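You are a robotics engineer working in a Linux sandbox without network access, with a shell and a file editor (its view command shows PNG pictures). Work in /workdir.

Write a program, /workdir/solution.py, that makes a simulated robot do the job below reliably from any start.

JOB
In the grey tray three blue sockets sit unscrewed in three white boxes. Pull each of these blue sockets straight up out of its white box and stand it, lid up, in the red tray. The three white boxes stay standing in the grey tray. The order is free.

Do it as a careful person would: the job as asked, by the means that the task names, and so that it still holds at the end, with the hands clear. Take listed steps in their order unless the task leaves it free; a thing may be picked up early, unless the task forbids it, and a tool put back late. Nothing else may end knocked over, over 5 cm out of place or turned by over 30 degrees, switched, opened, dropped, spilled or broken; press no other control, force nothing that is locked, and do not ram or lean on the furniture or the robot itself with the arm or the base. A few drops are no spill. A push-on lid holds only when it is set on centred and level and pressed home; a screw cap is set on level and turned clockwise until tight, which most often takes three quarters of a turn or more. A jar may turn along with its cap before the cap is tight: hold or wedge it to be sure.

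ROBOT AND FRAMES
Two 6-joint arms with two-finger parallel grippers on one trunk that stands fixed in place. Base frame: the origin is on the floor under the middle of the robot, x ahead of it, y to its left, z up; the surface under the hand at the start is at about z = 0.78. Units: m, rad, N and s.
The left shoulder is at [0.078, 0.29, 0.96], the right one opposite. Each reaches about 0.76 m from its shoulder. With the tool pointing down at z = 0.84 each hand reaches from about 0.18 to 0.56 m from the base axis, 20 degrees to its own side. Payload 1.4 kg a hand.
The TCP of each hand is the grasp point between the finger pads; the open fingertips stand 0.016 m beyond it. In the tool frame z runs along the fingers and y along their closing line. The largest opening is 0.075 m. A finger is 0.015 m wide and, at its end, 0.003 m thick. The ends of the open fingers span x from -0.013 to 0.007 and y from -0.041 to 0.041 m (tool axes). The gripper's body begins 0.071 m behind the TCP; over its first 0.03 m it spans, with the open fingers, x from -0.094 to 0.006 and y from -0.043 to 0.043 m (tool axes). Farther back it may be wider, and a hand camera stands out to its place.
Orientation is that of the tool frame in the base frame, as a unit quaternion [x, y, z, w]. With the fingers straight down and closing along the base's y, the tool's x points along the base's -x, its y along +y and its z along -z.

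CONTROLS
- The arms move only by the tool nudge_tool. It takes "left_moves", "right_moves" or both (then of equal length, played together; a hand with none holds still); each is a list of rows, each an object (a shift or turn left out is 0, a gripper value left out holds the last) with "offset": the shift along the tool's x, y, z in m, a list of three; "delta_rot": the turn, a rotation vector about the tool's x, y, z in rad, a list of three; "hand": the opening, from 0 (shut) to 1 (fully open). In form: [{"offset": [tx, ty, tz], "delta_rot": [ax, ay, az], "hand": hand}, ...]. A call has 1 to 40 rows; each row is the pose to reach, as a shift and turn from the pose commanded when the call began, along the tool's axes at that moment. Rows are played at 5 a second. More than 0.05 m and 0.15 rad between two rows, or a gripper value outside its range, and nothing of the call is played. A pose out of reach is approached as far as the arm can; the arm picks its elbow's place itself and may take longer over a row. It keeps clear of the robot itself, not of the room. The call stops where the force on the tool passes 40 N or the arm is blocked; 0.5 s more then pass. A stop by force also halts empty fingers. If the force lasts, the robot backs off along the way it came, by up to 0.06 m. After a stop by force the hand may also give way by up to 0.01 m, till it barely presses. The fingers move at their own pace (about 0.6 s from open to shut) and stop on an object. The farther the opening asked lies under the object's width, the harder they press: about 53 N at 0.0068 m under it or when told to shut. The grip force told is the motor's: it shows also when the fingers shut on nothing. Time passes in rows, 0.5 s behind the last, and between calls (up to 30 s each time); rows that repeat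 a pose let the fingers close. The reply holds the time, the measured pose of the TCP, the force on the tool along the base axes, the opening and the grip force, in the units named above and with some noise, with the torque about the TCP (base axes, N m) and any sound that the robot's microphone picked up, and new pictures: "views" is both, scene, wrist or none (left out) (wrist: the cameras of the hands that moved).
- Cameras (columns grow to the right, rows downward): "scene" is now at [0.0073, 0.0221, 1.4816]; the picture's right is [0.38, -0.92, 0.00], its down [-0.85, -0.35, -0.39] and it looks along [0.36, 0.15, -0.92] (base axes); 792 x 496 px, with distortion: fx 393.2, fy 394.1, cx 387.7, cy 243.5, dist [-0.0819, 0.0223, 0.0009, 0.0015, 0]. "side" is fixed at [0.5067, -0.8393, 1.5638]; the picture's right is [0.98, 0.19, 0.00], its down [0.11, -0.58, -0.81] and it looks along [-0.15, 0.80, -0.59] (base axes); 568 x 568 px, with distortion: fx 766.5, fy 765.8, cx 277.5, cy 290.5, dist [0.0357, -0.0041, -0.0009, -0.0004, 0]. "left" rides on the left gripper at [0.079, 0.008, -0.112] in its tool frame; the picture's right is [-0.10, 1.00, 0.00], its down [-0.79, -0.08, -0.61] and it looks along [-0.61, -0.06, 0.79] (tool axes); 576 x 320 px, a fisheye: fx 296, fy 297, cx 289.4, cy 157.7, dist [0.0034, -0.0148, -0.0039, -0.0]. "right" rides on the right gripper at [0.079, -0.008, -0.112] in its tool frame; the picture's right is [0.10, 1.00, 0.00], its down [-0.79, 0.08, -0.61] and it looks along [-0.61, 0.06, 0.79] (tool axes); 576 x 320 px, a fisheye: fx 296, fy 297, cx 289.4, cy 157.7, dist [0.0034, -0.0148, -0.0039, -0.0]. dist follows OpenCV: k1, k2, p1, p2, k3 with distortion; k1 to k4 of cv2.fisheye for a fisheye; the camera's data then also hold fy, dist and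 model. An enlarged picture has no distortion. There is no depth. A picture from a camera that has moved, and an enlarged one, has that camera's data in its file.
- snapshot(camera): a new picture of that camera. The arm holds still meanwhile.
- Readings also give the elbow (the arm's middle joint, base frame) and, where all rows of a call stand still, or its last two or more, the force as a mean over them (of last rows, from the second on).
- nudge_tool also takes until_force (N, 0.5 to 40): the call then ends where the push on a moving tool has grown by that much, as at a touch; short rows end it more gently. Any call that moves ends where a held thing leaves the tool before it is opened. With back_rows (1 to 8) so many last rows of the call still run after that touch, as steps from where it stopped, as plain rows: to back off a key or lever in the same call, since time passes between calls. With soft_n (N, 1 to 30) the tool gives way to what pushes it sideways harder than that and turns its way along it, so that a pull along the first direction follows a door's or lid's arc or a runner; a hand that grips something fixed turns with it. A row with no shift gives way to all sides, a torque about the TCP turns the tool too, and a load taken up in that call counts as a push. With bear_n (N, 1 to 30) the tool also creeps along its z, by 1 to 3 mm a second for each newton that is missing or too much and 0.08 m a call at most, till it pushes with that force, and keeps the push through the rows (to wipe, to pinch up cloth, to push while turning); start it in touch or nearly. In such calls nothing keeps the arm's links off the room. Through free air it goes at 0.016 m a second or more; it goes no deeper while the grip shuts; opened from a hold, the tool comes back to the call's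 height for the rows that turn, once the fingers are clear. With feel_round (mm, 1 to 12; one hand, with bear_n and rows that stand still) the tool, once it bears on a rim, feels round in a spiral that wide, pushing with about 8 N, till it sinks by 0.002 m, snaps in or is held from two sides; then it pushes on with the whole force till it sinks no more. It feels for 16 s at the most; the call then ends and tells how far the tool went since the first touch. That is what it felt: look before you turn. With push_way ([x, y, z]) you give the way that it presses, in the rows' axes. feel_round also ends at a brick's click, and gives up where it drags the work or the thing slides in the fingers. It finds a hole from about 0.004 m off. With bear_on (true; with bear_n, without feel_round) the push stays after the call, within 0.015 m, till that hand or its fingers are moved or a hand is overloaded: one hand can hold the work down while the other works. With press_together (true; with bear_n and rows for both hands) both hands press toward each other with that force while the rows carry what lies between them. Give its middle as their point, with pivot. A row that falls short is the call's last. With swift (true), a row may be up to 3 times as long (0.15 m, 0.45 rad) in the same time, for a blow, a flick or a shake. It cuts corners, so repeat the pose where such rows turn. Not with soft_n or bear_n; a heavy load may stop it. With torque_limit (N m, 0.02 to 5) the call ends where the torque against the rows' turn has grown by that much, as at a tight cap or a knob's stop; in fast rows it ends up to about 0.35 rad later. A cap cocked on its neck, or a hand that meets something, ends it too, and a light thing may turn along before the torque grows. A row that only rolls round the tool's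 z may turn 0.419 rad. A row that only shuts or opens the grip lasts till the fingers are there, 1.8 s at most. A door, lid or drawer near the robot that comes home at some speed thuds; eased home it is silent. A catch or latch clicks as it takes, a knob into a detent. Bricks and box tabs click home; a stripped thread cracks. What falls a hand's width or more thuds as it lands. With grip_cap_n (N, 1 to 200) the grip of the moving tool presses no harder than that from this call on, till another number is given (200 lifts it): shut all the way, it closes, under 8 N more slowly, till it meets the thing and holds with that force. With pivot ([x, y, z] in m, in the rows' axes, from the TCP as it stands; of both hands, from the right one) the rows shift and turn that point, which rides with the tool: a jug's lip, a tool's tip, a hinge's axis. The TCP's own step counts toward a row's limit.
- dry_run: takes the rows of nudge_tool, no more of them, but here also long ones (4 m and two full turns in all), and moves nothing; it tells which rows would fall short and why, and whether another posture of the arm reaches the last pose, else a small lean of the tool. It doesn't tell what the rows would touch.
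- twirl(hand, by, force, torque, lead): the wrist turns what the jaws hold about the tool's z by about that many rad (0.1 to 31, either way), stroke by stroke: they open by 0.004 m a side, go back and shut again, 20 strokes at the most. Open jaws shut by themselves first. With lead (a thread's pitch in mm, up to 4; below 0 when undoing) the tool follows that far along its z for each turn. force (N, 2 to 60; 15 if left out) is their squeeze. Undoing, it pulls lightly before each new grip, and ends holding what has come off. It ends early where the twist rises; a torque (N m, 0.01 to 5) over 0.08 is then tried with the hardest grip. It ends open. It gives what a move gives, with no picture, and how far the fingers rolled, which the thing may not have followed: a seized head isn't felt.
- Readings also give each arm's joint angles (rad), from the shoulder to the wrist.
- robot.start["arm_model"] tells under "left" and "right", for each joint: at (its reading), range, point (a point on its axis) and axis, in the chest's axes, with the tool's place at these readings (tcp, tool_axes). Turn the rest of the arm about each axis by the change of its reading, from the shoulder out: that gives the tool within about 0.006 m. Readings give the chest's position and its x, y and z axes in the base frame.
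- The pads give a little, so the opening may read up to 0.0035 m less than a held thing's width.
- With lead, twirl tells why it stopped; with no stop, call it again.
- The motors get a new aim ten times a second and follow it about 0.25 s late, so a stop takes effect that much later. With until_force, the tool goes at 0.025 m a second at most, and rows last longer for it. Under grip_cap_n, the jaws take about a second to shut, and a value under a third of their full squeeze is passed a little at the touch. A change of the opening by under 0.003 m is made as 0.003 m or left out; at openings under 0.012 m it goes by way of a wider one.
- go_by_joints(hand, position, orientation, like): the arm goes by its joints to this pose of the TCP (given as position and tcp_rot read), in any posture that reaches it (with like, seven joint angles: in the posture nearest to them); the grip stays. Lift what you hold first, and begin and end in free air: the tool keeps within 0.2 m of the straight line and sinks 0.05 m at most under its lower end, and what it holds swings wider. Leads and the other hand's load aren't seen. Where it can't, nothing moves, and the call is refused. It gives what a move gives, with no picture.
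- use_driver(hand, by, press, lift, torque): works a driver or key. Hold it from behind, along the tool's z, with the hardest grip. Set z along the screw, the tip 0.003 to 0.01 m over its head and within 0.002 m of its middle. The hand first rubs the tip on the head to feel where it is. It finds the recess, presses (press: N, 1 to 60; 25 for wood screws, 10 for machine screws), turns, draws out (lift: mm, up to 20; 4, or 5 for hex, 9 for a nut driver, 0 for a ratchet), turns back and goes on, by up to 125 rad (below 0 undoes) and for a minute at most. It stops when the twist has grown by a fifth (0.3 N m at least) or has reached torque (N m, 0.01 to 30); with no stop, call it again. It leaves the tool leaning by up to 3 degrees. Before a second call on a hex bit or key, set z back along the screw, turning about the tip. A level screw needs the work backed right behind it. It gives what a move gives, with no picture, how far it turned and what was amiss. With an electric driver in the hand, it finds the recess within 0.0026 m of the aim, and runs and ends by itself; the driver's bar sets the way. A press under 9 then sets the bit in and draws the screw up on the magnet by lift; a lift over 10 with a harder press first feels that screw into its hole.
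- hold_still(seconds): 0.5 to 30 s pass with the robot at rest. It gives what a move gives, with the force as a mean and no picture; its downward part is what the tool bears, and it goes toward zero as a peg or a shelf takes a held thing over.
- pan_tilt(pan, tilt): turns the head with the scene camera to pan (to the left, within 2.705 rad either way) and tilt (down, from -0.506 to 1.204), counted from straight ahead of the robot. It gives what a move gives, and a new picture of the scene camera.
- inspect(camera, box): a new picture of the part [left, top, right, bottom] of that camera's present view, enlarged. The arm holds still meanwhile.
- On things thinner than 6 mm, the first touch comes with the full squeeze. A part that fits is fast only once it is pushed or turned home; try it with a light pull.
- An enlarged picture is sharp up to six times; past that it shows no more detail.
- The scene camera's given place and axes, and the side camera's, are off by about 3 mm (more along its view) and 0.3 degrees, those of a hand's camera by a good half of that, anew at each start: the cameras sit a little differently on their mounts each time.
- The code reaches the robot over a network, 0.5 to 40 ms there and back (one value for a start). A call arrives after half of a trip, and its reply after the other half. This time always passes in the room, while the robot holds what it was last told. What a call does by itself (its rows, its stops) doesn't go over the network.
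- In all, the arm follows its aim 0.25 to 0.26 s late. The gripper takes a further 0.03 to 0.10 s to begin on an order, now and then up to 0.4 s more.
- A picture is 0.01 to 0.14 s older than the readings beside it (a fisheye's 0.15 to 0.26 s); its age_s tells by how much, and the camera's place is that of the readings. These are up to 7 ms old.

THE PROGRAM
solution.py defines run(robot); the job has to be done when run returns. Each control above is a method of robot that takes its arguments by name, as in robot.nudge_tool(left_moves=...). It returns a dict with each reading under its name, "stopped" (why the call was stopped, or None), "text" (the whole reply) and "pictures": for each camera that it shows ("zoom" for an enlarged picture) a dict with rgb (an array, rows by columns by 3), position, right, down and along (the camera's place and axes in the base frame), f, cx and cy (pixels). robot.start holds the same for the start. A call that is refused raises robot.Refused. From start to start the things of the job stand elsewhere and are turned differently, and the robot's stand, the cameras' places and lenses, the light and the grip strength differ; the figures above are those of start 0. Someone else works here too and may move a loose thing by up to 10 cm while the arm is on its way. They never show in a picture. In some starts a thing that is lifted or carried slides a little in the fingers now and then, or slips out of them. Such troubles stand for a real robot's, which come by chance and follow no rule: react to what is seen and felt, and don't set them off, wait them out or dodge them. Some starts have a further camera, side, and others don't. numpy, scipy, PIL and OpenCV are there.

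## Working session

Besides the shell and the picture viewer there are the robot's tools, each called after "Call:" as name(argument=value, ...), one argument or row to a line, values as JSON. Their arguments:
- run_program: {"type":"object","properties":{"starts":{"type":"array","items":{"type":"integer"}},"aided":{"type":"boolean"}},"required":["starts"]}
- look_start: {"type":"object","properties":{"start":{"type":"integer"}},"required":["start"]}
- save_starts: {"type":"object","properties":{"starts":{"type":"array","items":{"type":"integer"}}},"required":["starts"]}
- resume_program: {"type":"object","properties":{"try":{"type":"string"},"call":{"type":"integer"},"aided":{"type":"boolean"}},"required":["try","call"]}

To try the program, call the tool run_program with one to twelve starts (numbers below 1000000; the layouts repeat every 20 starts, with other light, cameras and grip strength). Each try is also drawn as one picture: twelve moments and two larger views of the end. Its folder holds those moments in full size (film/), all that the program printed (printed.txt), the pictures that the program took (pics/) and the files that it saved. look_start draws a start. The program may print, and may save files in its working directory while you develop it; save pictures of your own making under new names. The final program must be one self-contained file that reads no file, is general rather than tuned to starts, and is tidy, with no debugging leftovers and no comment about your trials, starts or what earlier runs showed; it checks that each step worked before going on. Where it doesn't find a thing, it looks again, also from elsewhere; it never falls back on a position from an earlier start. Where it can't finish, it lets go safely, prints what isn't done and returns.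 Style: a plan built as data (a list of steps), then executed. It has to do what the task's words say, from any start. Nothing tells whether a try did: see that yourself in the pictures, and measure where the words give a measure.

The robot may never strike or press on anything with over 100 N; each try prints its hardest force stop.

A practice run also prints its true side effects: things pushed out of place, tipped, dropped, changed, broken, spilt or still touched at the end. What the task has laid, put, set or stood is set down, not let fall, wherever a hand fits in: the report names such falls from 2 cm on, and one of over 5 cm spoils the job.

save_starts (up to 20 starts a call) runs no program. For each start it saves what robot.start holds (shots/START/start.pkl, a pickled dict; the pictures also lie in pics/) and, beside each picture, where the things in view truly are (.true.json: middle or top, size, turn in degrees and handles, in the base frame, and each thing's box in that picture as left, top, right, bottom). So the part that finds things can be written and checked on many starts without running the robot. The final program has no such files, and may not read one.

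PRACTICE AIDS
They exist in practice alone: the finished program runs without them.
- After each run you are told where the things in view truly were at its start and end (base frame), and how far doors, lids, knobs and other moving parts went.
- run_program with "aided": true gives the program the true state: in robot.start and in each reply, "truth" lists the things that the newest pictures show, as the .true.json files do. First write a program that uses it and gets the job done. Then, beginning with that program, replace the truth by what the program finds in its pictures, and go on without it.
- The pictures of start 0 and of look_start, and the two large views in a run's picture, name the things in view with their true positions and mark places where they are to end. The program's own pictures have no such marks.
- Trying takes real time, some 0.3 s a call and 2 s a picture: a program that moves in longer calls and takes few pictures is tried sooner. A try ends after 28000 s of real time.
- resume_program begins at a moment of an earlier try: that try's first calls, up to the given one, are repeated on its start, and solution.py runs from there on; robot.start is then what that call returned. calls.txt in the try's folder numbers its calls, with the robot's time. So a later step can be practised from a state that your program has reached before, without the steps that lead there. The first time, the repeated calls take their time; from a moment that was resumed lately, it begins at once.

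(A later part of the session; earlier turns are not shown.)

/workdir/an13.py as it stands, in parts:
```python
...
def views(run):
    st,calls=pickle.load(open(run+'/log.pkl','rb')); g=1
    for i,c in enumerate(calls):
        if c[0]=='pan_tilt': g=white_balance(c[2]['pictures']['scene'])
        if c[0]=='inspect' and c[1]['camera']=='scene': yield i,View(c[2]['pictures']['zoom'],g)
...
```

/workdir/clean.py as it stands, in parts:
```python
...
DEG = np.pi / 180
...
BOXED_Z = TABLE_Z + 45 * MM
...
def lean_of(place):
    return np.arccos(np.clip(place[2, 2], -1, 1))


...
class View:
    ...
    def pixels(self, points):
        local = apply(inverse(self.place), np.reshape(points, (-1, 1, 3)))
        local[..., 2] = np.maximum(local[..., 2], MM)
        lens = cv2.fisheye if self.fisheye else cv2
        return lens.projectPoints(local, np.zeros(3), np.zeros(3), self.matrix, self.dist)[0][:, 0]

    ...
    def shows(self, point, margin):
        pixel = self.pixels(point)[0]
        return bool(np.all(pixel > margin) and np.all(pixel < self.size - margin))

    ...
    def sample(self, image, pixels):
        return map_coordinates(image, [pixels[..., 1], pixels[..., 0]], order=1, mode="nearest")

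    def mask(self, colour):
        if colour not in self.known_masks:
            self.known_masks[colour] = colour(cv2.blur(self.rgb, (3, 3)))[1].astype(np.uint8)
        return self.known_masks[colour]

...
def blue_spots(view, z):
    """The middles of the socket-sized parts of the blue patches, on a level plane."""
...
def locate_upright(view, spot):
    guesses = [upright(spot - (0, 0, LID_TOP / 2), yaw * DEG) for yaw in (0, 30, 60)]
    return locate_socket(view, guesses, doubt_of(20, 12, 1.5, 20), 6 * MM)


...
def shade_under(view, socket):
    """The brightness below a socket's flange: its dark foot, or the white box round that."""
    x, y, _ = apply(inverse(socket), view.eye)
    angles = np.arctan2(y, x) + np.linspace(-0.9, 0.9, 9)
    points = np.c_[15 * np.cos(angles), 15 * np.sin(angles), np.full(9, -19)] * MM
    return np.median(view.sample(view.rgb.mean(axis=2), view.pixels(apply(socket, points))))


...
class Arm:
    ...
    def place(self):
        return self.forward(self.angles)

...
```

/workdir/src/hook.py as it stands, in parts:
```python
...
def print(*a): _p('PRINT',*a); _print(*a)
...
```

View /workdir/d/m1.png

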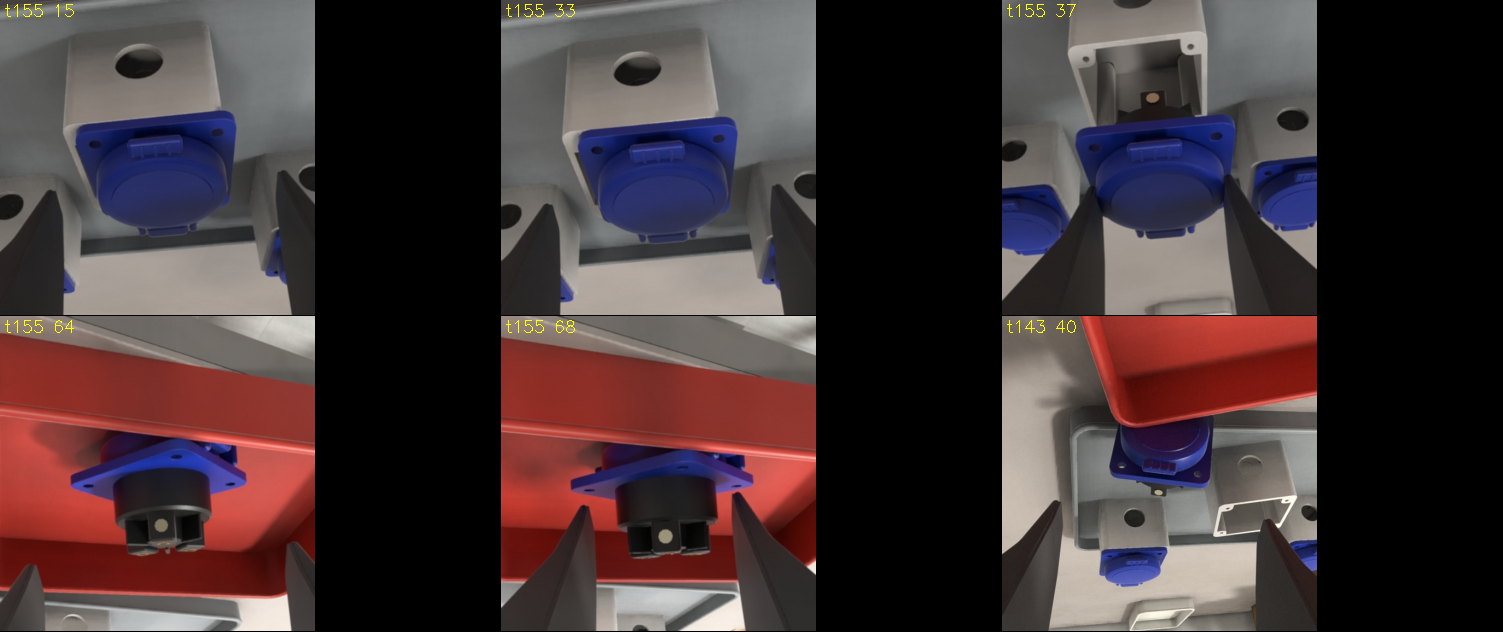

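```bash
cd /workdir && sed -n '/APPROACH call 134/,$p' runs/017_start149/trace.txt | grep -v -E 'dry_run|shade' | cut -c1-130 | head -52; cat > an18.py <<'E'
from an13 import *
R=[]
for run in sorted(glob.glob('runs/012_*'))[:6]+['runs/017_start149','runs/016_start138','runs/013_start120']:
    for i,v in views(run):
        for sp in blue_spots(v,BOXED_Z):
            if not v.shows(sp,60) or abs(sp[1])>.42: continue
            f=locate_upright(v,sp)
            if f.support<.7 or v.sample(cv2.dilate(v.mask(redness),np.ones((61,61))),v.pixels(sp))[0]>0 and '149' not in run: continue
            R.append((run[-3:],i,*(f.place[:3,3]*1000).round().astype(int).tolist(),round(lean_of(f.place)/DEG),round(float(shade_under(v,f.place)/np.median(v.rgb)),2)))
B=np.array([r[4:] for r in R if r[0][-3:] not in('149','138','120')]); print(np.percentile(B,[0,5,50,100],axis=0))
print([r for r in R if r[0] in('149','138','120') and (410<r[2]<470 or abs(r[3])>250)])
E
python an18.py
```

```text
APPROACH call 134 
  glide 136 l [-0.5 0.7 1.2 0.1 -0.1 -0.0]
  see_socket 138 [0.95 0.78 0.76 0.58] [0.2 0.3 -0.1 0.9 -2.3 0.2] tip [-12.   -6.7  66.2]
  anchor [5.9 3.0 -13.4 -1.0 -9.9 -0.3] E [-16.2 0.5 -1.9 -7.3 9.3 4.8]
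  glide 140 l [-1.4 1.1 1.0 -0.2 0.2 0.1]
  fingers 0.058 0.058 0.0 fr [[-1.0 -3.0 -1.0 -1.0 0.0 -2.0] [6.0 12.0 7.0 6.0 7.0 5.0]]
  glide 142 l [0.3 0.6 -0.6 -0.2 0.2 0.3]
GRIP call 142 'left' 'tilt' 16 'yaw' 180
  see_socket 143 [0.86 0.7 0.0 0.0] [9.2 -0.2 1.9 0.5 -0.3 0.2] tip [-11.8   3.2   7.4]
  trim x 1 [0.2 0.0 -0.9 0.1 0.2 0.0]
  see_socket 145 [0.83 0.68 0.19 0.17] [0.7 -0.9 2.5 -0.4 -0.0 0.1] tip [-3.4  1.   5. ]
  trim x 2 [1.3 -0.3 0.9 -0.3 -0.2 -0.2]
  fingers 0 0.043 52.6 fr [[-2.0 -2.0 -1.0 -2.0 -2.0 -2.0] [7.0 13.0 7.0 6.0 8.0 5.0]]
PULL call 148 
  glide 149 l [1.2 -1.1 1.8 -0.2 -0.1 0.1]
  see_socket 150 [0.88 0.72 0.17 0.16] [-1.4 0.9 -1.8 -0.1 4.2 -0.1] tip [-3.6 -0.3  7.4]
CARRY call 150 
  glide 152 l [0.4 -0.2 -0.0 -0.1 -0.1 0.1]
  see_tray 153 0.26 [0.9 0.1 10.5 1.8 -0.4 -3.2]
  anchor [0.9 0.1 10.5 1.8 -0.4 -3.2] E [-10.3 3.2 6.5 -7.0 8.6 1.2]
  see_socket 154 [0.79 0.64 0.79 0.64] [-0.1 0.1 0.1 -0.0 0.1 -0.0] tip [-3.5 -0.3  7.3]
LOWER call 154 
  glide 155 l [0.5 -0.3 -0.1 -0.1 -0.2 -0.2]
  glide 156 l [0.9 0.1 1.8 -0.1 -0.1 0.3]
  see_tray 157 0.3 [3.3 -2.8 -1.7 0.0 0.1 0.4]
  see_socket 158 [0.58 0.59 0.58 0.59] [-0.0 -0.0 0.1 -0.0 -0.0 -0.0] tip [-3.5 -0.3  7.2]
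STAND call 158 [2.8 16.7 -3 -127.3]
  glide 159 l [-0.5 0.8 -1.5 0.2 0.2 0.1]
  see_tray 160 0.32 [1.1 -1.9 -0.7 -0.0 0.2 -0.1]
  trim x 7 [-1.5 2.2 -2.1 0.3 0.2 0.2]
  glide 168 l [-4.8 4.6 -8.8 1.1 1.1 -0.2]
  trim x 7 [-7.2 7.1 -8.1 1.1 1.3 0.2]
RELEASE call 175 
  fingers 0.054 0.0541 0.1 fr [[-2.0 13.0 6.0 5.0 1.0 -2.0] [7.0 17.0 11.0 11.0 7.0 4.0]]
  see_socket 177 [0.63 0.64 0.14 0.14] [2.4 -1.5 -0.2 1.3 4.4 -1.0] tip [-11.5   1.7   0.3]
GRIP call 177 'left' 'tilt' 16 'yaw' 180
  see_socket 178 [0.63 0.63 0.63 0.63] [-0.1 0.0 0.1 0.0 -0.0 0.0] tip [-11.4   1.7   0.3]
  trim x 4 [1.1 -1.1 0.4 0.1 0.2 -0.1]
  see_socket 183 [0.79 0.8 0.09 0.09] [0.3 2.7 -1.2 0.2 -0.2 -2.9] tip [-3.4 -2.2  7.3]
  trim x 4 [1.1 -1.0 0.2 0.2 0.2 0.0]
  fingers 0 0.043 52.6 fr [[-1.0 6.0 5.0 3.0 2.0 -3.0] [6.0 15.0 12.0 10.0 7.0 4.0]]
  glide 189 l [3.2 -2.8 3.4 -0.8 -0.9 -0.0]
  see_socket 190 [0.62 0.62 0.61 0.62] [0.2 0.6 -0.1 0.1 -0.0 -0.2] tip [-4.3 -0.2  6.4]
STAND call 190 [2.4 15.5 -3 -127.3]
  glide 191 l [-1.3 -0.9 -1.4 -0.0 0.6 0.0]
  trim x 2 [-1.1 -0.4 -0.4 0.1 0.5 -0.0]
  see_tray 194 0.36 [-0.6 -1.8 -1.5 -0.0 0.1 0.3]
  trim x 7 [-1.5 0.7 -1.9 0.1 0.4 0.2]
  glide 202 l [-2.7 2.0 -8.3 0.5 0.7 0.0]
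  trim x 7 [-5.9 5.6 -7.7 0.7 0.6 0.0]
  fingers 0.054 0.0541 0.1 fr [[-0.0 22.0 9.0 1.0 -7.0 2.0] [7.0 21.0 12.0 10.0 10.0 5.0]]
  see_socket 211 [0.65 0.66 0.1 0.1] [2.0 -0.0 -0.7 1.1 3.6 -1.7] tip [-14.6   1.1  -2.7]
[[8.00e+02 0.00e+00 2.10e-01]
 [8.03e+02 0.00e+00 2.37e-01]
 [8.18e+02 1.00e+00 4.90e-01]
 [8.30e+02 3.00e+00 9.40e-01]]
[('149', 63, 436, 8, 815, 6, 0.67), ('149', 64, 436, 8, 815, 6, 0.51), ('149', 73, 436, 8, 815, 6, 0.7), ('149', 74, 435, 8, 815, 6, 0.44), ('149', 83, 436, 8, 815, 6, 0.65), ('149', 84, 435, 8, 815, 6, 0.45), ('149', 124, 435, 11, 815, 7, 0.53), ('149', 133, 435, 11, 815, 7, 0.54), ('138', 51, 462, -297, 803, 1, 0.36), ('138', 66, 430, -354, 803, 1, 0.47), ('138', 98, 413, -104, 806, 1, 0.37), ('138', 136, 413, -104, 806, 1, 0.39), ('138', 171, 413, -104, 806, 1, 0.37), ('120', 29, 432, 55, 798, 9, 0.34), ('120', 39, 433, 55, 798, 8, 0.34)]
```

```bash
cd /workdir; ls; cat build.sh; wc -l src/*.py; cat src/a_geo.py
```

```text
__pycache__
an1.py
an10.py
an11.py
an12.py
an13.py
an14.py
an15.py
an16.py
an17.py
an18.py
an2.py
an3.py
an4.py
an5.py
an6.py
an7.py
an8.py
an9.py
build.sh
clean.py
d
dump.py
exp.py
explib.py
explib2.py
fit0.py
fit1.py
fr.py
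good_v1.py
kin.py
lay.py
m.py
mont.py
pics
pics.py
replay.py
runs
scan.py
shots
solution.py
src
start0
t1.py
t2.py
t3.py
t4.py
t5.py
tab.py
#!/bin/bash
cd /workdir
cat src/a_geo.py src/b_arm.py src/c_job.py > clean.py
if [ "$1" = final ]; then cp clean.py solution.py; else cat clean.py src/hook.py $1 > solution.py; fi
python -m py_compile solution.py && wc -l solution.py
  431 src/a_geo.py
  268 src/b_arm.py
  649 src/c_job.py
    9 src/ed.py
   70 src/hook.py
   24 src/x1.py
   26 src/x2.py
   18 src/x3.py
 1495 total
"""Pull three blue sockets out of their boxes and stand them in the red tray.

The head camera surveys the table and a list of steps is built from what it shows.
The hand cameras guide every grip and every set-down: the outlines of socket and tray
are fitted to the pictures, which also tells how far the joints' readings are off.
A step that does not check out ends the plan; the table is then surveyed anew.
"""
import itertools
from dataclasses import dataclass

import cv2
import numpy as np
from scipy.ndimage import map_coordinates
from scipy.optimize import minimize
from scipy.spatial.transform import Rotation

MM = 0.001
DEG = np.pi / 180
SOCKETS = 3

# Heights. A socket's origin is the middle of its flange's underside, with x toward the
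# hinge. The red tray's origin is the middle of its rim, with x along its length.
TABLE_Z = 0.78
FOOT = 24 * MM
LID_TOP = 13 * MM
BOXED_Z = TABLE_Z + 45 * MM
STANDING_Z = TABLE_Z + 3 * MM + FOOT
RIM_Z = TABLE_Z + 30 * MM


class Trouble(Exception):
    """A step did not do what it was meant to."""


# ---------------------------------------------------------------- geometry

def pose(position=(0, 0, 0), turn=(0, 0, 0)):
    """A 4 x 4 pose from a position and a rotation vector."""
    result = np.eye(4)
    result[:3, :3] = cv2.Rodrigues(np.array(turn, float))[0]
    result[:3, 3] = position
    return result


def frame(position, axes):
    """A 4 x 4 pose from a position and its x, y and z axes."""
    result = pose(position)
    result[:3, :3] = Rotation.from_matrix(np.transpose(axes)).as_matrix()
    return result


def upright(position, yaw):
    return pose(position, (0, 0, yaw))


def inverse(place):
    return np.linalg.inv(place)


def apply(place, points):
    return np.asarray(points) @ place[:3, :3].T + place[:3, 3]


def gap(start, end):
    """The shift and the turn, in base axes, that lead from one pose to another."""
    turn = Rotation.from_matrix(end[:3, :3] @ start[:3, :3].T).as_rotvec()
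    return np.r_[end[:3, 3] - start[:3, 3], turn]


def moved(place, change):
    """The pose after a shift and a turn about its own origin, in base axes."""
    result = pose(place[:3, 3] + change[:3], change[3:])
    result[:3, :3] = result[:3, :3] @ place[:3, :3]
    return result


def raised(place, height):
    return pose((0, 0, height)) @ place


def yaw_of(place):
    return np.arctan2(place[1, 0], place[0, 0])


def lean_of(place):
    return np.arccos(np.clip(place[2, 2], -1, 1))


def apart(first, second):
    """The level distance between two poses."""
    return np.linalg.norm(first[:2, 3] - second[:2, 3])


def wrap(angle, period=2 * np.pi):
    return (angle + period / 2) % period - period / 2


def unit(vectors):
    return vectors / np.maximum(np.linalg.norm(vectors, axis=-1, keepdims=True), 1e-12)


# ---------------------------------------------------------------- shapes

def slab(half_x, half_y, radius, heights, middle=(0, 0), steps=6):
    """The corner points, in m, of a rounded rectangle (given in mm) at some heights."""
    points = []
    for quarter, signs in enumerate([(1, 1), (-1, 1), (-1, -1), (1, -1)]):
        hub = np.add(middle, np.multiply(signs, (half_x - radius, half_y - radius)))
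        for angle in (quarter + np.linspace(0, 1, steps)) * np.pi / 2:
            x, y = hub + radius * np.array([np.cos(angle), np.sin(angle)])
            points += [(x, y, z) for z in heights]
    return np.unique(np.round(points, 3), axis=0) * MM


def disc(radius, heights):
    return slab(radius, radius, radius, heights, steps=13)


def blueness(rgb):
    strength = rgb[..., 2] - (rgb[..., 0] + rgb[..., 1]) / 2
    return strength, strength > 0.17 * rgb[..., 2] + 3


def redness(rgb):
    red, green, blue = np.moveaxis(rgb, -1, 0)
    strength = red - np.maximum(green, blue)
    return strength, (strength > 0.27 * red + 4) & (green < blue + 0.14 * red)


@dataclass
class Shape:
    """A thing of one colour, as a union of convex parts."""
    colour: object
    parts: list
    hidden_by: object = None    # the colour of things that stand in front of it


SOCKET = Shape(blueness, [
    slab(25, 25, 5, (0, 3.3)),                                          # flange
    np.vstack([disc(21.7, (3.5, 12.8)), disc(22.05, (11.5,))]),         # lid
    slab(4.3, 7.4, 1, (9.2, 11.7), (-22.4, 0), 3),                      # tab
    slab(4.1, 7.4, 1, (8.8, 13.3), (22.1, 0), 3),                       # hinge
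    slab(3.3, 1.1, 1, (2, 12.2), (23.1, 10.15), 3),                     # hinge cheeks
    slab(3.3, 1.1, 1, (2, 12.2), (23.1, -10.15), 3),
])
DRUM = Shape(None, [disc(18, (-14, 0))])                                # the foot's solid, dark part
TERMINALS = Shape(None, [disc(17, (-FOOT / MM, -14))])
TRAY = Shape(redness, [np.vstack([slab(80.5, 55.6, 12.7, (0,)), slab(79.5, 54.5, 12, (-30.5,))])], blueness)


def underside(socket):
    """The height of a socket's lowest point."""
    return apply(socket, np.vstack(SOCKET.parts + TERMINALS.parts))[:, 2].min()


# ---------------------------------------------------------------- pictures

def white_balance(picture):
    """The gains that make the bright, nearly grey parts of a wide picture grey."""
    pixels = picture["rgb"].reshape(-1, 3) + 1.0
    top = pixels.max(axis=1)
    pale = pixels[(top >= np.median(top)) & (top < 250) & (pixels.min(axis=1) > 0.7 * top)]
    return 1 / np.median(pale / pale.mean(axis=1, keepdims=True), axis=0) if len(pale) else 1


class View:
    """A picture with its lens and the pose of its camera."""

    def __init__(self, picture, gains=1, place=None):
        self.gains = gains
        self.rgb = (picture["rgb"] * gains).astype(np.float32)
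        self.size = np.array(self.rgb.shape[1::-1])
        self.focal = picture["f"]
        self.matrix = np.array([[self.focal, 0, picture["cx"]],
                                [0, picture.get("fy", self.focal), picture["cy"]], [0, 0, 1]])
        self.fisheye = picture.get("model") == "fisheye"
        self.dist = np.array(picture.get("dist", np.zeros(5)), float)
        if place is None:
            place = frame(picture["position"], [picture[axis] for axis in ("right", "down", "along")])
        self.place = place
        self.known_masks, self.known_edges = {}, {}

    @property
    def eye(self):
        return self.place[:3, 3]

    def pixels(self, points):
        local = apply(inverse(self.place), np.reshape(points, (-1, 1, 3)))
        local[..., 2] = np.maximum(local[..., 2], MM)
        lens = cv2.fisheye if self.fisheye else cv2
        return lens.projectPoints(local, np.zeros(3), np.zeros(3), self.matrix, self.dist)[0][:, 0]

    def rays(self, pixels):
        lens = cv2.fisheye if self.fisheye else cv2
        flat = lens.undistortPoints(np.array(pixels, float).reshape(-1, 1, 2), self.matrix, self.dist)
        return unit(np.c_[flat[:, 0], np.ones(len(flat))]) @ self.place[:3, :3].T

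    def at_height(self, rays, z):
        """Where rays from the camera meet a level plane."""
        return self.eye + rays * (z - self.eye[2]) / np.minimum(rays[..., 2:], -1e-6)

    def shows(self, point, margin):
        pixel = self.pixels(point)[0]
        return bool(np.all(pixel > margin) and np.all(pixel < self.size - margin))

    def box_round(self, point, half):
        middle = np.clip(self.pixels(point)[0], half, self.size - half)
        return [int(value) for value in np.r_[middle - half, middle + half]]

    def sample(self, image, pixels):
        return map_coordinates(image, [pixels[..., 1], pixels[..., 0]], order=1, mode="nearest")

    def mask(self, colour):
        if colour not in self.known_masks:
            self.known_masks[colour] = colour(cv2.blur(self.rgb, (3, 3)))[1].astype(np.uint8)
        return self.known_masks[colour]

    def cover(self, shape, place):
        """The mask of the pixels that a shape takes up."""
        mask = np.zeros(self.rgb.shape[:2], np.uint8)
        for part in shape.parts:
            corners = np.clip(self.pixels(apply(place, part)), -1e4, 1e4).round().astype(np.int32)
            cv2.fillConvexPoly(mask, cv2.convexHull(corners), 1)
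        return mask

    def edges(self, shape):
        """Rays to the borders of the patches of a shape's colour, and their outward normals."""
        if shape.colour not in self.known_edges:
            self.known_edges[shape.colour] = self._trace(shape.colour, shape.hidden_by)
        return self.known_edges[shape.colour]

    def _trace(self, colour, hidden_by):
        strength = colour(self.rgb)[0]
        points, normals = [np.zeros((0, 2))], [np.zeros((0, 2))]
        for contour in cv2.findContours(self.mask(colour), cv2.RETR_EXTERNAL, cv2.CHAIN_APPROX_NONE)[0]:
            if len(contour) > 30:
                line = contour[:, 0].astype(float)
                along = unit(np.roll(line, -3, axis=0) - np.roll(line, 3, axis=0))
                points.append(line[::2])
                normals.append(np.c_[-along[:, 1], along[:, 0]][::2])
        points, normals = np.vstack(points), np.vstack(normals)
        steps = np.arange(-4, 4.01, 0.25)
        profile = self.sample(strength, points[:, None] + normals[:, None] * steps[:, None])
        inner, outer = profile[:, :4].mean(axis=1), profile[:, -4:].mean(axis=1)
        share = np.clip((profile - outer[:, None]) / np.maximum(inner - outer, 1)[:, None], 0, 1)
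        points = points + normals * (steps[0] + 0.25 * (share.sum(axis=1) - 0.5))[:, None]
        clear = (inner - outer > 12) & np.all((points > 5) & (points < self.size - 6), axis=1)
        if hidden_by:
            clear &= self.sample(cv2.dilate(self.mask(hidden_by), np.ones((9, 9))), points) == 0
        if not clear.any():
            return np.zeros((0, 3)), np.zeros((0, 3))
        rays = self.rays(points[clear])
        return rays, unit(self.rays(points[clear] + normals[clear]) - rays)


@dataclass
class Fit:
    """A fitted pose and the share of its outline that the picture bears out."""
    place: np.ndarray
    support: float


def outline_distance(shape, place, eye, rays):
    """For each ray: its angle outside the outline, the outline's normal and point there.

    The length of the whole outline, as an angle, comes last.
    """
    ahead = unit(place[:3, 3] - eye)
    across = unit(np.cross(ahead, (0.1, 1.0, 0.3)))
    basis = np.c_[across, np.cross(ahead, across)]

    def hull(points):
        flat = points @ basis / np.maximum(points @ ahead, MM)[:, None]
        return points[cv2.convexHull((1e3 * flat).astype(np.float32), returnPoints=False)[:, 0]]

    nearest = np.full(len(rays), np.inf)
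    normals, starts, ends = (np.zeros_like(rays) for _ in range(3))
    rings = [hull(apply(place, part) - eye) for part in shape.parts]
    for ring in rings:
        following = np.roll(ring, -1, axis=0)
        planes = unit(np.cross(following, ring))
        angles = rays @ planes.T
        side, outside = angles.argmax(axis=1), angles.max(axis=1)
        closer = outside < nearest
        nearest[closer] = outside[closer]
        side = side[closer]
        normals[closer], starts[closer], ends[closer] = planes[side], ring[side], following[side]
    offset, run = np.cross(starts, rays), np.cross(ends - starts, rays)
    share = np.clip(-(offset * run).sum(axis=1) / ((run * run).sum(axis=1) + 1e-15), 0, 1)
    whole = unit(hull(np.vstack(rings)))
    length = np.linalg.norm(whole - np.roll(whole, 1, axis=0), axis=1).sum()
    return nearest, normals, starts + share[:, None] * (ends - starts), length


def fit_outline(shape, view, guess, doubt, reach, others=()):
    """Fit a shape to the colour's borders.

    doubt is the guess's uncertainty (three shifts, three turns); borders count at first
    if they lie within about reach (m) of the guessed outline. Borders that belong to
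    others of its kind, at known poses, are left out.
    """
    rays, outward = view.edges(shape)
    offset = guess[:3, 3] - view.eye
    distance = np.linalg.norm(offset)
    radius = np.linalg.norm(np.vstack(shape.parts), axis=1).max() + 3 * reach
    near = rays @ unit(offset) > np.sqrt(max(1 - (radius / distance) ** 2, 0))
    for other in others:
        near &= outline_distance(shape, other, view.eye, rays)[0] * distance > 2 * MM
    rays, outward = rays[near], outward[near]
    if len(rays) < 12:
        return Fit(guess, 0.0)
    stiffness = 1 / np.square(doubt)
    place = guess
    widest = max(reach * view.focal / distance, 1.5)
    for width in np.r_[np.geomspace(widest, 1.0, 16), np.ones(4)]:
        angles, normals, points, length = outline_distance(shape, place, view.eye, rays)
        misses = angles * view.focal
        facing = (normals * outward).sum(axis=1) > 0.7
        weights = facing / (1 + (misses / width) ** 2) ** 2 / width ** 2
        pull = normals * view.focal / np.linalg.norm(points, axis=1, keepdims=True)
        slopes = np.c_[pull, np.cross(points + view.eye - place[:3, 3], pull)]
        change = np.linalg.solve((slopes.T * weights) @ slopes + np.diag(stiffness),
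                                 slopes.T @ (weights * misses) - stiffness * gap(guess, place))
        place = moved(place, change)
    return Fit(place, 2.2 * (facing * np.exp(-misses ** 2 / 2)).sum() / (length * view.focal))


def best_fit(shape, view, guesses, doubt, reach, others=()):
    return max((fit_outline(shape, view, guess, doubt, reach, others) for guess in guesses),
               key=lambda fit: fit.support)


def doubt_of(level, height, lean, yaw):
    """An uncertainty for fit_outline, from mm and degrees."""
    return np.array([level * MM, level * MM, height * MM, lean * DEG, lean * DEG, yaw * DEG])


def settled(view, place, z):
    """The upright pose at a known height that looks most like a fitted one."""
    return upright(view.at_height(unit(place[:3, 3] - view.eye), z), yaw_of(place))


def locate_tray(view):
    """The best fit of the red tray to the large red patches of a picture."""
    count, labels, stats, _ = cv2.connectedComponentsWithStats(view.mask(redness))
    guesses = []
    for label in range(1, count):
        rows, columns = np.nonzero(labels == label)
        if stats[label, cv2.CC_STAT_AREA] < 150:
            continue
        points = view.at_height(view.rays(np.c_[columns, rows]), RIM_Z - 0.012)
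        middle, sides, angle = cv2.minAreaRect(points[:, :2].astype(np.float32))
        if 0.05 < min(sides) and max(sides) < 0.25:
            guesses += [upright((*middle, RIM_Z), (angle + turn) * DEG) for turn in (0, 90)]
    if not guesses:
        return Fit(np.eye(4), 0.0)
    return best_fit(TRAY, view, guesses, doubt_of(40, 10, 1, 20), 25 * MM)


def blue_spots(view, z):
    """The middles of the socket-sized parts of the blue patches, on a level plane."""
    depth = cv2.distanceTransform(view.mask(blueness), cv2.DIST_L2, 5)
    spots = []
    while depth.max() > 2:
        _, thickness, _, pixel = cv2.minMaxLoc(cv2.GaussianBlur(depth, (5, 5), 0))
        point = view.at_height(view.rays(pixel)[0], z)
        scale = view.focal / np.linalg.norm(point - view.eye)
        if thickness > 5 * MM * scale:
            spots.append(point)
        cv2.circle(depth, pixel, int(max(38 * MM * scale, 2 * thickness, 4)), 0, -1)
    return spots


def colour_match(view, socket):
    """The share of a socket's pixels that are blue on its top and dark on its foot."""
    blue, red = (view.mask(colour) > 0 for colour in (blueness, redness))
    top, foot, ends = ((view.cover(shape, socket) > 0) & ~red for shape in (SOCKET, DRUM, TERMINALS))
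    if apply(inverse(socket), view.eye)[2] > 0:
        foot &= ~top
    else:
        top &= ~foot & ~ends
    dark = ~blue[foot] & (view.rgb[foot].max(axis=1) < 0.75 * np.median(view.rgb[blue, 2]))
    return (blue[top].sum() + dark.sum()) / max(top.sum() + foot.sum(), 1)


def locate_socket(view, guesses, doubt, reach, others=()):
    """The socket that best bears out outline and colours, from some rough guesses."""
    def rated(guess, reach):
        fit = fit_outline(SOCKET, view, guess, doubt, reach, others)
        return Fit(fit.place, fit.support * colour_match(view, fit.place) ** 3)

    rough = sorted((rated(guess, reach) for guess in guesses), key=lambda fit: -fit.support)
    return max((rated(fit.place @ upright((0, 0, 0), quarter * np.pi / 2), 2 * MM)
                for fit in rough[:1 + len(rough) // 12] for quarter in range(4)), key=lambda fit: fit.support)


def locate_upright(view, spot):
    guesses = [upright(spot - (0, 0, LID_TOP / 2), yaw * DEG) for yaw in (0, 30, 60)]
    return locate_socket(view, guesses, doubt_of(20, 12, 1.5, 20), 6 * MM)


def locate_fallen(view, spot, others):
    """The best fit, near a blue spot, of a socket that leans, lies or stands on its lid."""
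    free = view.mask(blueness).copy()
    for other in others:
        free[view.cover(SOCKET, other) > 0] = 0
    points = view.at_height(view.rays(np.argwhere(free)[:, ::-1]), spot[2])
    middle = np.mean([spot, *points[np.linalg.norm(points - spot, axis=1) < 0.05]], axis=0)
    middle = view.at_height(unit(middle - view.eye), STANDING_Z)
    guesses = [upright(middle, way * DEG) @ pose(turn=(0, lean * DEG, 0)) @ upright((0, 0, 0), roll * DEG)
               for lean in (25, 66, 110, 160) for way in range(0, 360, 40) for roll in (0, 45)]
    fit = max((locate_socket(view, guesses, doubt_of(20, 12, lean, 25), 8 * MM, others) for lean in (0.7, 25)),
              key=lambda fit: fit.support)
    gap_below = underside(fit.place) - TABLE_Z - 2 * MM
    if gap_below < 15 * MM:
        fit.place[:3, 3] = view.at_height(unit(fit.place[:3, 3] - view.eye), fit.place[2, 3] - gap_below)
    return fit


def shade_under(view, socket):
    """The brightness below a socket's flange: its dark foot, or the white box round that."""
    x, y, _ = apply(inverse(socket), view.eye)
    angles = np.arctan2(y, x) + np.linspace(-0.9, 0.9, 9)
    points = np.c_[15 * np.cos(angles), 15 * np.sin(angles), np.full(9, -19)] * MM
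    return np.median(view.sample(view.rgb.mean(axis=2), view.pixels(apply(socket, points))))


def clutter_at(view, spot):
    """How much the colours vary within a socket's size of a spot on the table."""
    points = np.vstack([spot + disc(radius, (0,)) for radius in (15, 30, 45, 60)])
    return sum(view.sample(view.rgb[..., channel], view.pixels(points)).std() for channel in range(3))
```

```bash
cd /workdir; cat src/b_arm.py
```

```text
# ---------------------------------------------------------------- arms

FULL_OPENING = 75 * MM
TIP = np.array([5.5, 0, 16]) * MM               # the fingertips' rear corner, in the tool frame
TIP_SPREAD = 37.9 * MM                          # its distance from the middle when fully open
JOINTS = [0, 1, 3, 4, 5, 6]                     # of the seven readings, those that move
PLAY = np.array([2.7, 0, 0, 0, 1, 0]) / 1000    # rad by which a link trails its motor
USUAL_LAG = np.array([6, 13, 6, 6, 7, 7]) / 1000    # rad by which a link trails its command
SCATTER = np.array([1.2, 3, 3.5, 3.5, 2, 2]) / 1000     # rad by which a small move misses
STRETCHED = 0.62                                # below this elbow angle the readings are no guide
ROUGH = doubt_of(4, 3, 2, 2)


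def tool_pose(position, yaw, tilt):
    """The fingers down, tilted forward by tilt in the direction yaw."""
    return upright(position, yaw) @ pose(turn=(0, np.pi - tilt, 0))


def find_fingertip(view, sign, slant):
    """Where an open fingertip appears in the plane of its end, and how clearly.

    The view is placed in the tool frame; sign picks the finger.
    """
    steps = np.linspace(0.5, 8, 12)
    outline = np.vstack([np.c_[-steps, 0 * steps], np.c_[-steps, 3 + slant * steps],
                         [(0, 0.5), (0.4, 1.5), (0.5, 2), (0.3, 2.5)] * 2])
    outward = np.vstack([[(0, -1)] * 12, [unit(np.array([slant, 1]))] * 12, [(1, 0)] * 8])
    corner = np.array([TIP[0], TIP_SPREAD]) / MM
    grid = np.stack(np.meshgrid(*[np.arange(-6, 6.01, 0.15)] * 2), axis=-1).reshape(-1, 1, 2) + corner
    brightness = np.log(cv2.GaussianBlur(view.rgb[..., 1], (3, 3), 0) + 10)

    def along(line):
        flat = (grid + line).reshape(-1, 2) * (MM, sign * MM)
        pixels = view.pixels(np.c_[flat, np.full(len(flat), TIP[2])])
        return view.sample(brightness, pixels).reshape(len(grid), -1)

    contrast = np.tanh(along(outline + 0.35 * outward) - along(outline - 0.35 * outward)).mean(axis=1)
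    best = contrast.argmax()
    return np.r_[grid[best, 0] * (MM, sign * MM), TIP[2]], contrast[best]


class Arm:
    """One arm, moved in joint space with its friction and its readings' error taken out."""

    def __init__(self, robot, side):
        self.robot, self.side = robot, side
        self.sign = 1 if side == "left" else -1
        start = robot.start
        model = start["arm_model"][side]
        chest = frame(start["chest position"], start["chest axes"])
        self.zero = np.array(model["at"])[JOINTS]
        self.limits = np.array(model["range"])[JOINTS]
        self.hubs = apply(chest, np.array(model["point"])[JOINTS])
        self.axes = unit(np.array(model["axis"])[JOINTS]) @ chest[:3, :3].T
        self.zero_tool = chest @ frame(model["tcp"], model["tool_axes"])
        self.error = np.eye(4)                          # the true tool in the frame of the read one
        self.anchored = False
        self.friction = np.c_[np.zeros(6), USUAL_LAG]   # per joint: steady bias, lag
        self.friction_doubt = np.array([np.diag([0.003, 0.2 * lag]) ** 2 for lag in USUAL_LAG])
        self.angles = np.array(start[f"{side}_joint angles"])[JOINTS]
        self.read(start)
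        self.command = self.angles.copy()
        self.lens = start["pictures"][side]
        self.gains = white_balance(self.lens)
        self.mount = inverse(self.place) @ View(self.lens).place
        self.view = None                                # the latest enlarged picture
        self.calibrated = False
        self.parked_at = 0                              # how far aside it waits; None while at work

    # kinematics

    def chain(self, angles):
        """The tool's true pose and its Jacobian."""
        link, hubs, axes = np.eye(4), [], []
        for hub, axis, angle in zip(self.hubs, self.axes, angles - self.zero):
            hubs.append(apply(link, hub))
            axes.append(link[:3, :3] @ axis)
            joint = pose(turn=axis * angle)
            joint[:3, 3] = hub - joint[:3, :3] @ hub
            link = link @ joint
        tool = link @ self.zero_tool @ self.error
        return tool, np.c_[np.cross(axes, tool[:3, 3] - np.array(hubs)), axes].T

    def forward(self, angles):
        return self.chain(angles)[0]

    def solve(self, goal, seed):
        """The joint angles at which the tool has a pose, or None."""
        angles = seed
        for _ in range(25):
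            tool, jacobian = self.chain(angles)
            miss = gap(tool, goal)
            if np.abs(miss).max() < 1e-5:
                return angles
            step = np.linalg.solve(jacobian.T @ jacobian + 1e-6 * np.eye(6), jacobian.T @ miss)
            angles = np.clip(angles + step / max(1, np.abs(step).max() / 0.5), *self.limits.T)
        return None

    def slack(self, angles):
        """How far the joints are from their limits and the elbow from being stretched."""
        if angles is None:
            return -1.0
        return min((angles - self.limits[:, 0]).min(), (self.limits[:, 1] - angles).min(),
                   angles[2] - STRETCHED)

    @property
    def place(self):
        return self.forward(self.angles)

    @property
    def holding(self):
        return self.opening > 8 * MM and self.grip_force > 5

    # motion

    def read(self, reply):
        motors = np.array(reply[f"{self.side}_joint angles"])[JOINTS]
        self.angles = np.clip(self.angles, motors - PLAY, motors + PLAY)
        self.opening = reply[f"{self.side}_opening"]
        self.grip_force = reply[f"{self.side}_grip_force"]

    def moves(self, commands, **more):
        """Joint commands as the rows of tool poses that the robot takes."""
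        start = self.error @ inverse(self.forward(self.command))
        changes = [gap(np.eye(4), start @ self.forward(command) @ inverse(self.error)).tolist()
                   for command in commands]
        return {f"{self.side}_moves": [dict(more, offset=change[:3], delta_rot=change[3:])
                                       for change in changes]}

    def clears_body(self, goal):
        """Whether the robot lets the arm take a pose that its joints allow."""
        reply = self.robot.dry_run(**self.moves([self.solve(goal, self.zero)]))
        return not any("fall short" in key for key in reply)

    def send(self, commands, **more):
        reply = self.robot.nudge_tool(**self.moves(commands, **more))
        self.read(reply)
        self.command, self.parked_at = commands[-1], None
        if reply["stopped"] or any("out of reach" in key for key in reply):
            self.command = self.angles + self.friction[:, 0]
            self.friction_doubt[:, 0, 0] += USUAL_LAG ** 2
            raise Trouble(f"the {self.side} arm stopped short: {reply['stopped'] or 'out of reach'}")

    def follow(self, path):
        """Follow joint readings, with each command ahead of its joint by the joint's lag."""
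        path = np.vstack([self.angles, path])
        moves = np.diff(path, axis=0)
        pace = np.abs(moves).max(axis=1, keepdims=True) + 1e-9
        ways = np.clip(moves / pace * pace.sum() / 0.0015, -1, 1)
        bias, lag = self.friction.T
        commands = path[1:] + bias + lag * ways
        self.send([path[0] + bias + 0.8 * lag * ways[0], *commands, commands[-1]])
        self.learn_friction(ways[-1], np.abs(path[-1] - path[0]).max())

    def learn_friction(self, ways, travel):
        """Update each joint's bias and lag from where it came to rest (a Kalman step)."""
        for joint, way in enumerate(ways):
            doubt = self.friction_doubt[joint]
            doubt += np.diag([0.03, 0.015]) ** 2 * USUAL_LAG[joint] ** 2 * (1 + 30 * travel)
            if abs(way) == 1:
                sense = np.array([1, way])
                surprise = self.command[joint] - self.angles[joint] - sense @ self.friction[joint]
                gain = doubt @ sense / (sense @ doubt @ sense + SCATTER[joint] ** 2)
                self.friction[joint] += gain * surprise
                doubt -= np.outer(gain, sense @ doubt)
        self.friction[:, 1] = np.clip(self.friction[:, 1], 0.5 * USUAL_LAG, 2 * USUAL_LAG)

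    def line(self, goal, pace):
        """The joint angles along a straight line, about pace (m) apart; None if out of reach."""
        start = self.place
        change = gap(start, goal)
        length = max(np.linalg.norm(change[:3]) / pace, np.linalg.norm(change[3:]) / 0.09)
        times = np.linspace(0, 1, min(int(1.25 * length) + 3, 39))[1:]
        path = [self.angles]
        for share in (times + times ** 2 * (3 - 2 * times)) / 2:
            path.append(self.solve(moved(start, share * change), path[-1]))
            if self.slack(path[-1]) < min(0.04, self.slack(self.angles) - 0.05):
                return None
        return path[1:]

    def glide(self, goal, pace=0.025):
        path = self.line(goal, pace)
        if path is None:
            raise Trouble(f"the {self.side} arm cannot reach that far")
        self.follow(path)

    def sweep(self, goal):
        """Go to a pose through free air: straight if that is possible, else by the joints."""
        path, end = self.line(goal, 0.03), self.solve(goal, self.zero)
        if path is None and end is None:
            raise Trouble(f"the {self.side} arm cannot reach that far")
        self.follow(path or np.linspace(self.angles, end, 38))

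    def trim(self, goal, tolerance, tries=7):
        """Close in on a nearby pose, and tell whether that worked.

        Only those joints move that gain more than they scatter.
        """
        for left in range(tries, -1, -1):
            tool, jacobian = self.chain(self.angles)
            miss, effect = gap(tool, goal) / tolerance, jacobian / tolerance[:, None]
            if np.abs(miss).max() < 1 or not left:
                return np.abs(miss).max() < 1
            scatter = (0.6 * SCATTER) ** 2 * (effect ** 2).sum(axis=0)
            options = []
            for chosen in itertools.product((0, 1), repeat=6):
                step = np.linalg.lstsq(effect * chosen, miss, rcond=None)[0] * chosen
                options.append((np.sum((effect @ step - miss) ** 2) + scatter @ chosen, step))
            step = min(options[1:], key=lambda option: option[0])[1]
            self.follow(np.linspace(self.angles, self.angles + step, 2 + int(np.abs(step).sum() / 0.08))[1:39])

    def go(self, goal, pace, tolerance=ROUGH):
        self.glide(goal, pace)
        self.trim(goal, tolerance)

    def set_fingers(self, opening):
        self.send([self.angles + self.friction[:, 0]] * 3, hand=min(opening / FULL_OPENING, 1))

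    def park(self, side_y):
        """Take the hand up and aside, out of the head camera's way."""
        if self.parked_at != side_y:
            self.sweep(tool_pose((0.29, self.sign * side_y, TABLE_Z + 0.2), 0, 12 * DEG))
            self.parked_at = side_y

    # the hand camera

    def view_of(self, picture):
        return View(picture, self.gains, self.place @ self.mount)

    def snapshot(self):
        return self.view_of(self.robot.snapshot(camera=self.side)["pictures"][self.side])

    def zoom(self, point, radius):
        """An enlarged picture of the things within radius of a point."""
        view = self.view_of(self.lens)
        half = np.clip(view.focal * radius / np.linalg.norm(point - view.eye), 50, view.size[1] // 2)
        reply = self.robot.inspect(camera=self.side, box=view.box_round(point, half))
        self.view = self.view_of(reply["pictures"]["zoom"])
        return self.view

    def calibrate(self):
        """Correct the camera's place on the hand by where it shows the open fingertips."""
        view = self.zoom(apply(self.place, TIP), 50 * MM)
        view.place = self.mount
        across, shifts = [], []
        for sign in (-1, 1):
            seen, contrast = find_fingertip(view, sign, 0.77 if sign == self.sign else 0.95)
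            if contrast < 0.35:
                return
            ray = unit(seen - view.eye)
            across.append(np.eye(3) - np.outer(ray, ray))
            shifts.append(across[-1] @ (TIP + (0, sign * TIP_SPREAD, 0) - seen))
        self.mount = pose(np.linalg.solve(sum(across), sum(shifts))) @ self.mount
        self.calibrated = True

    def anchor(self, seen, known):
        """Correct the readings by a thing that the hand camera shows and the survey knows.

        A large correction is believed only at first, or after a new survey.
        """
        plausible = doubt_of(21, 14, 5, 5) if self.anchored else doubt_of(30, 22, 10, 13)
        if np.any(np.abs(gap(known, seen)) > plausible):
            self.anchored = False
            raise Trouble("something is no longer where the survey showed it")
        self.error = self.error @ inverse(self.place) @ known @ inverse(seen) @ self.place
        self.anchored = True
```

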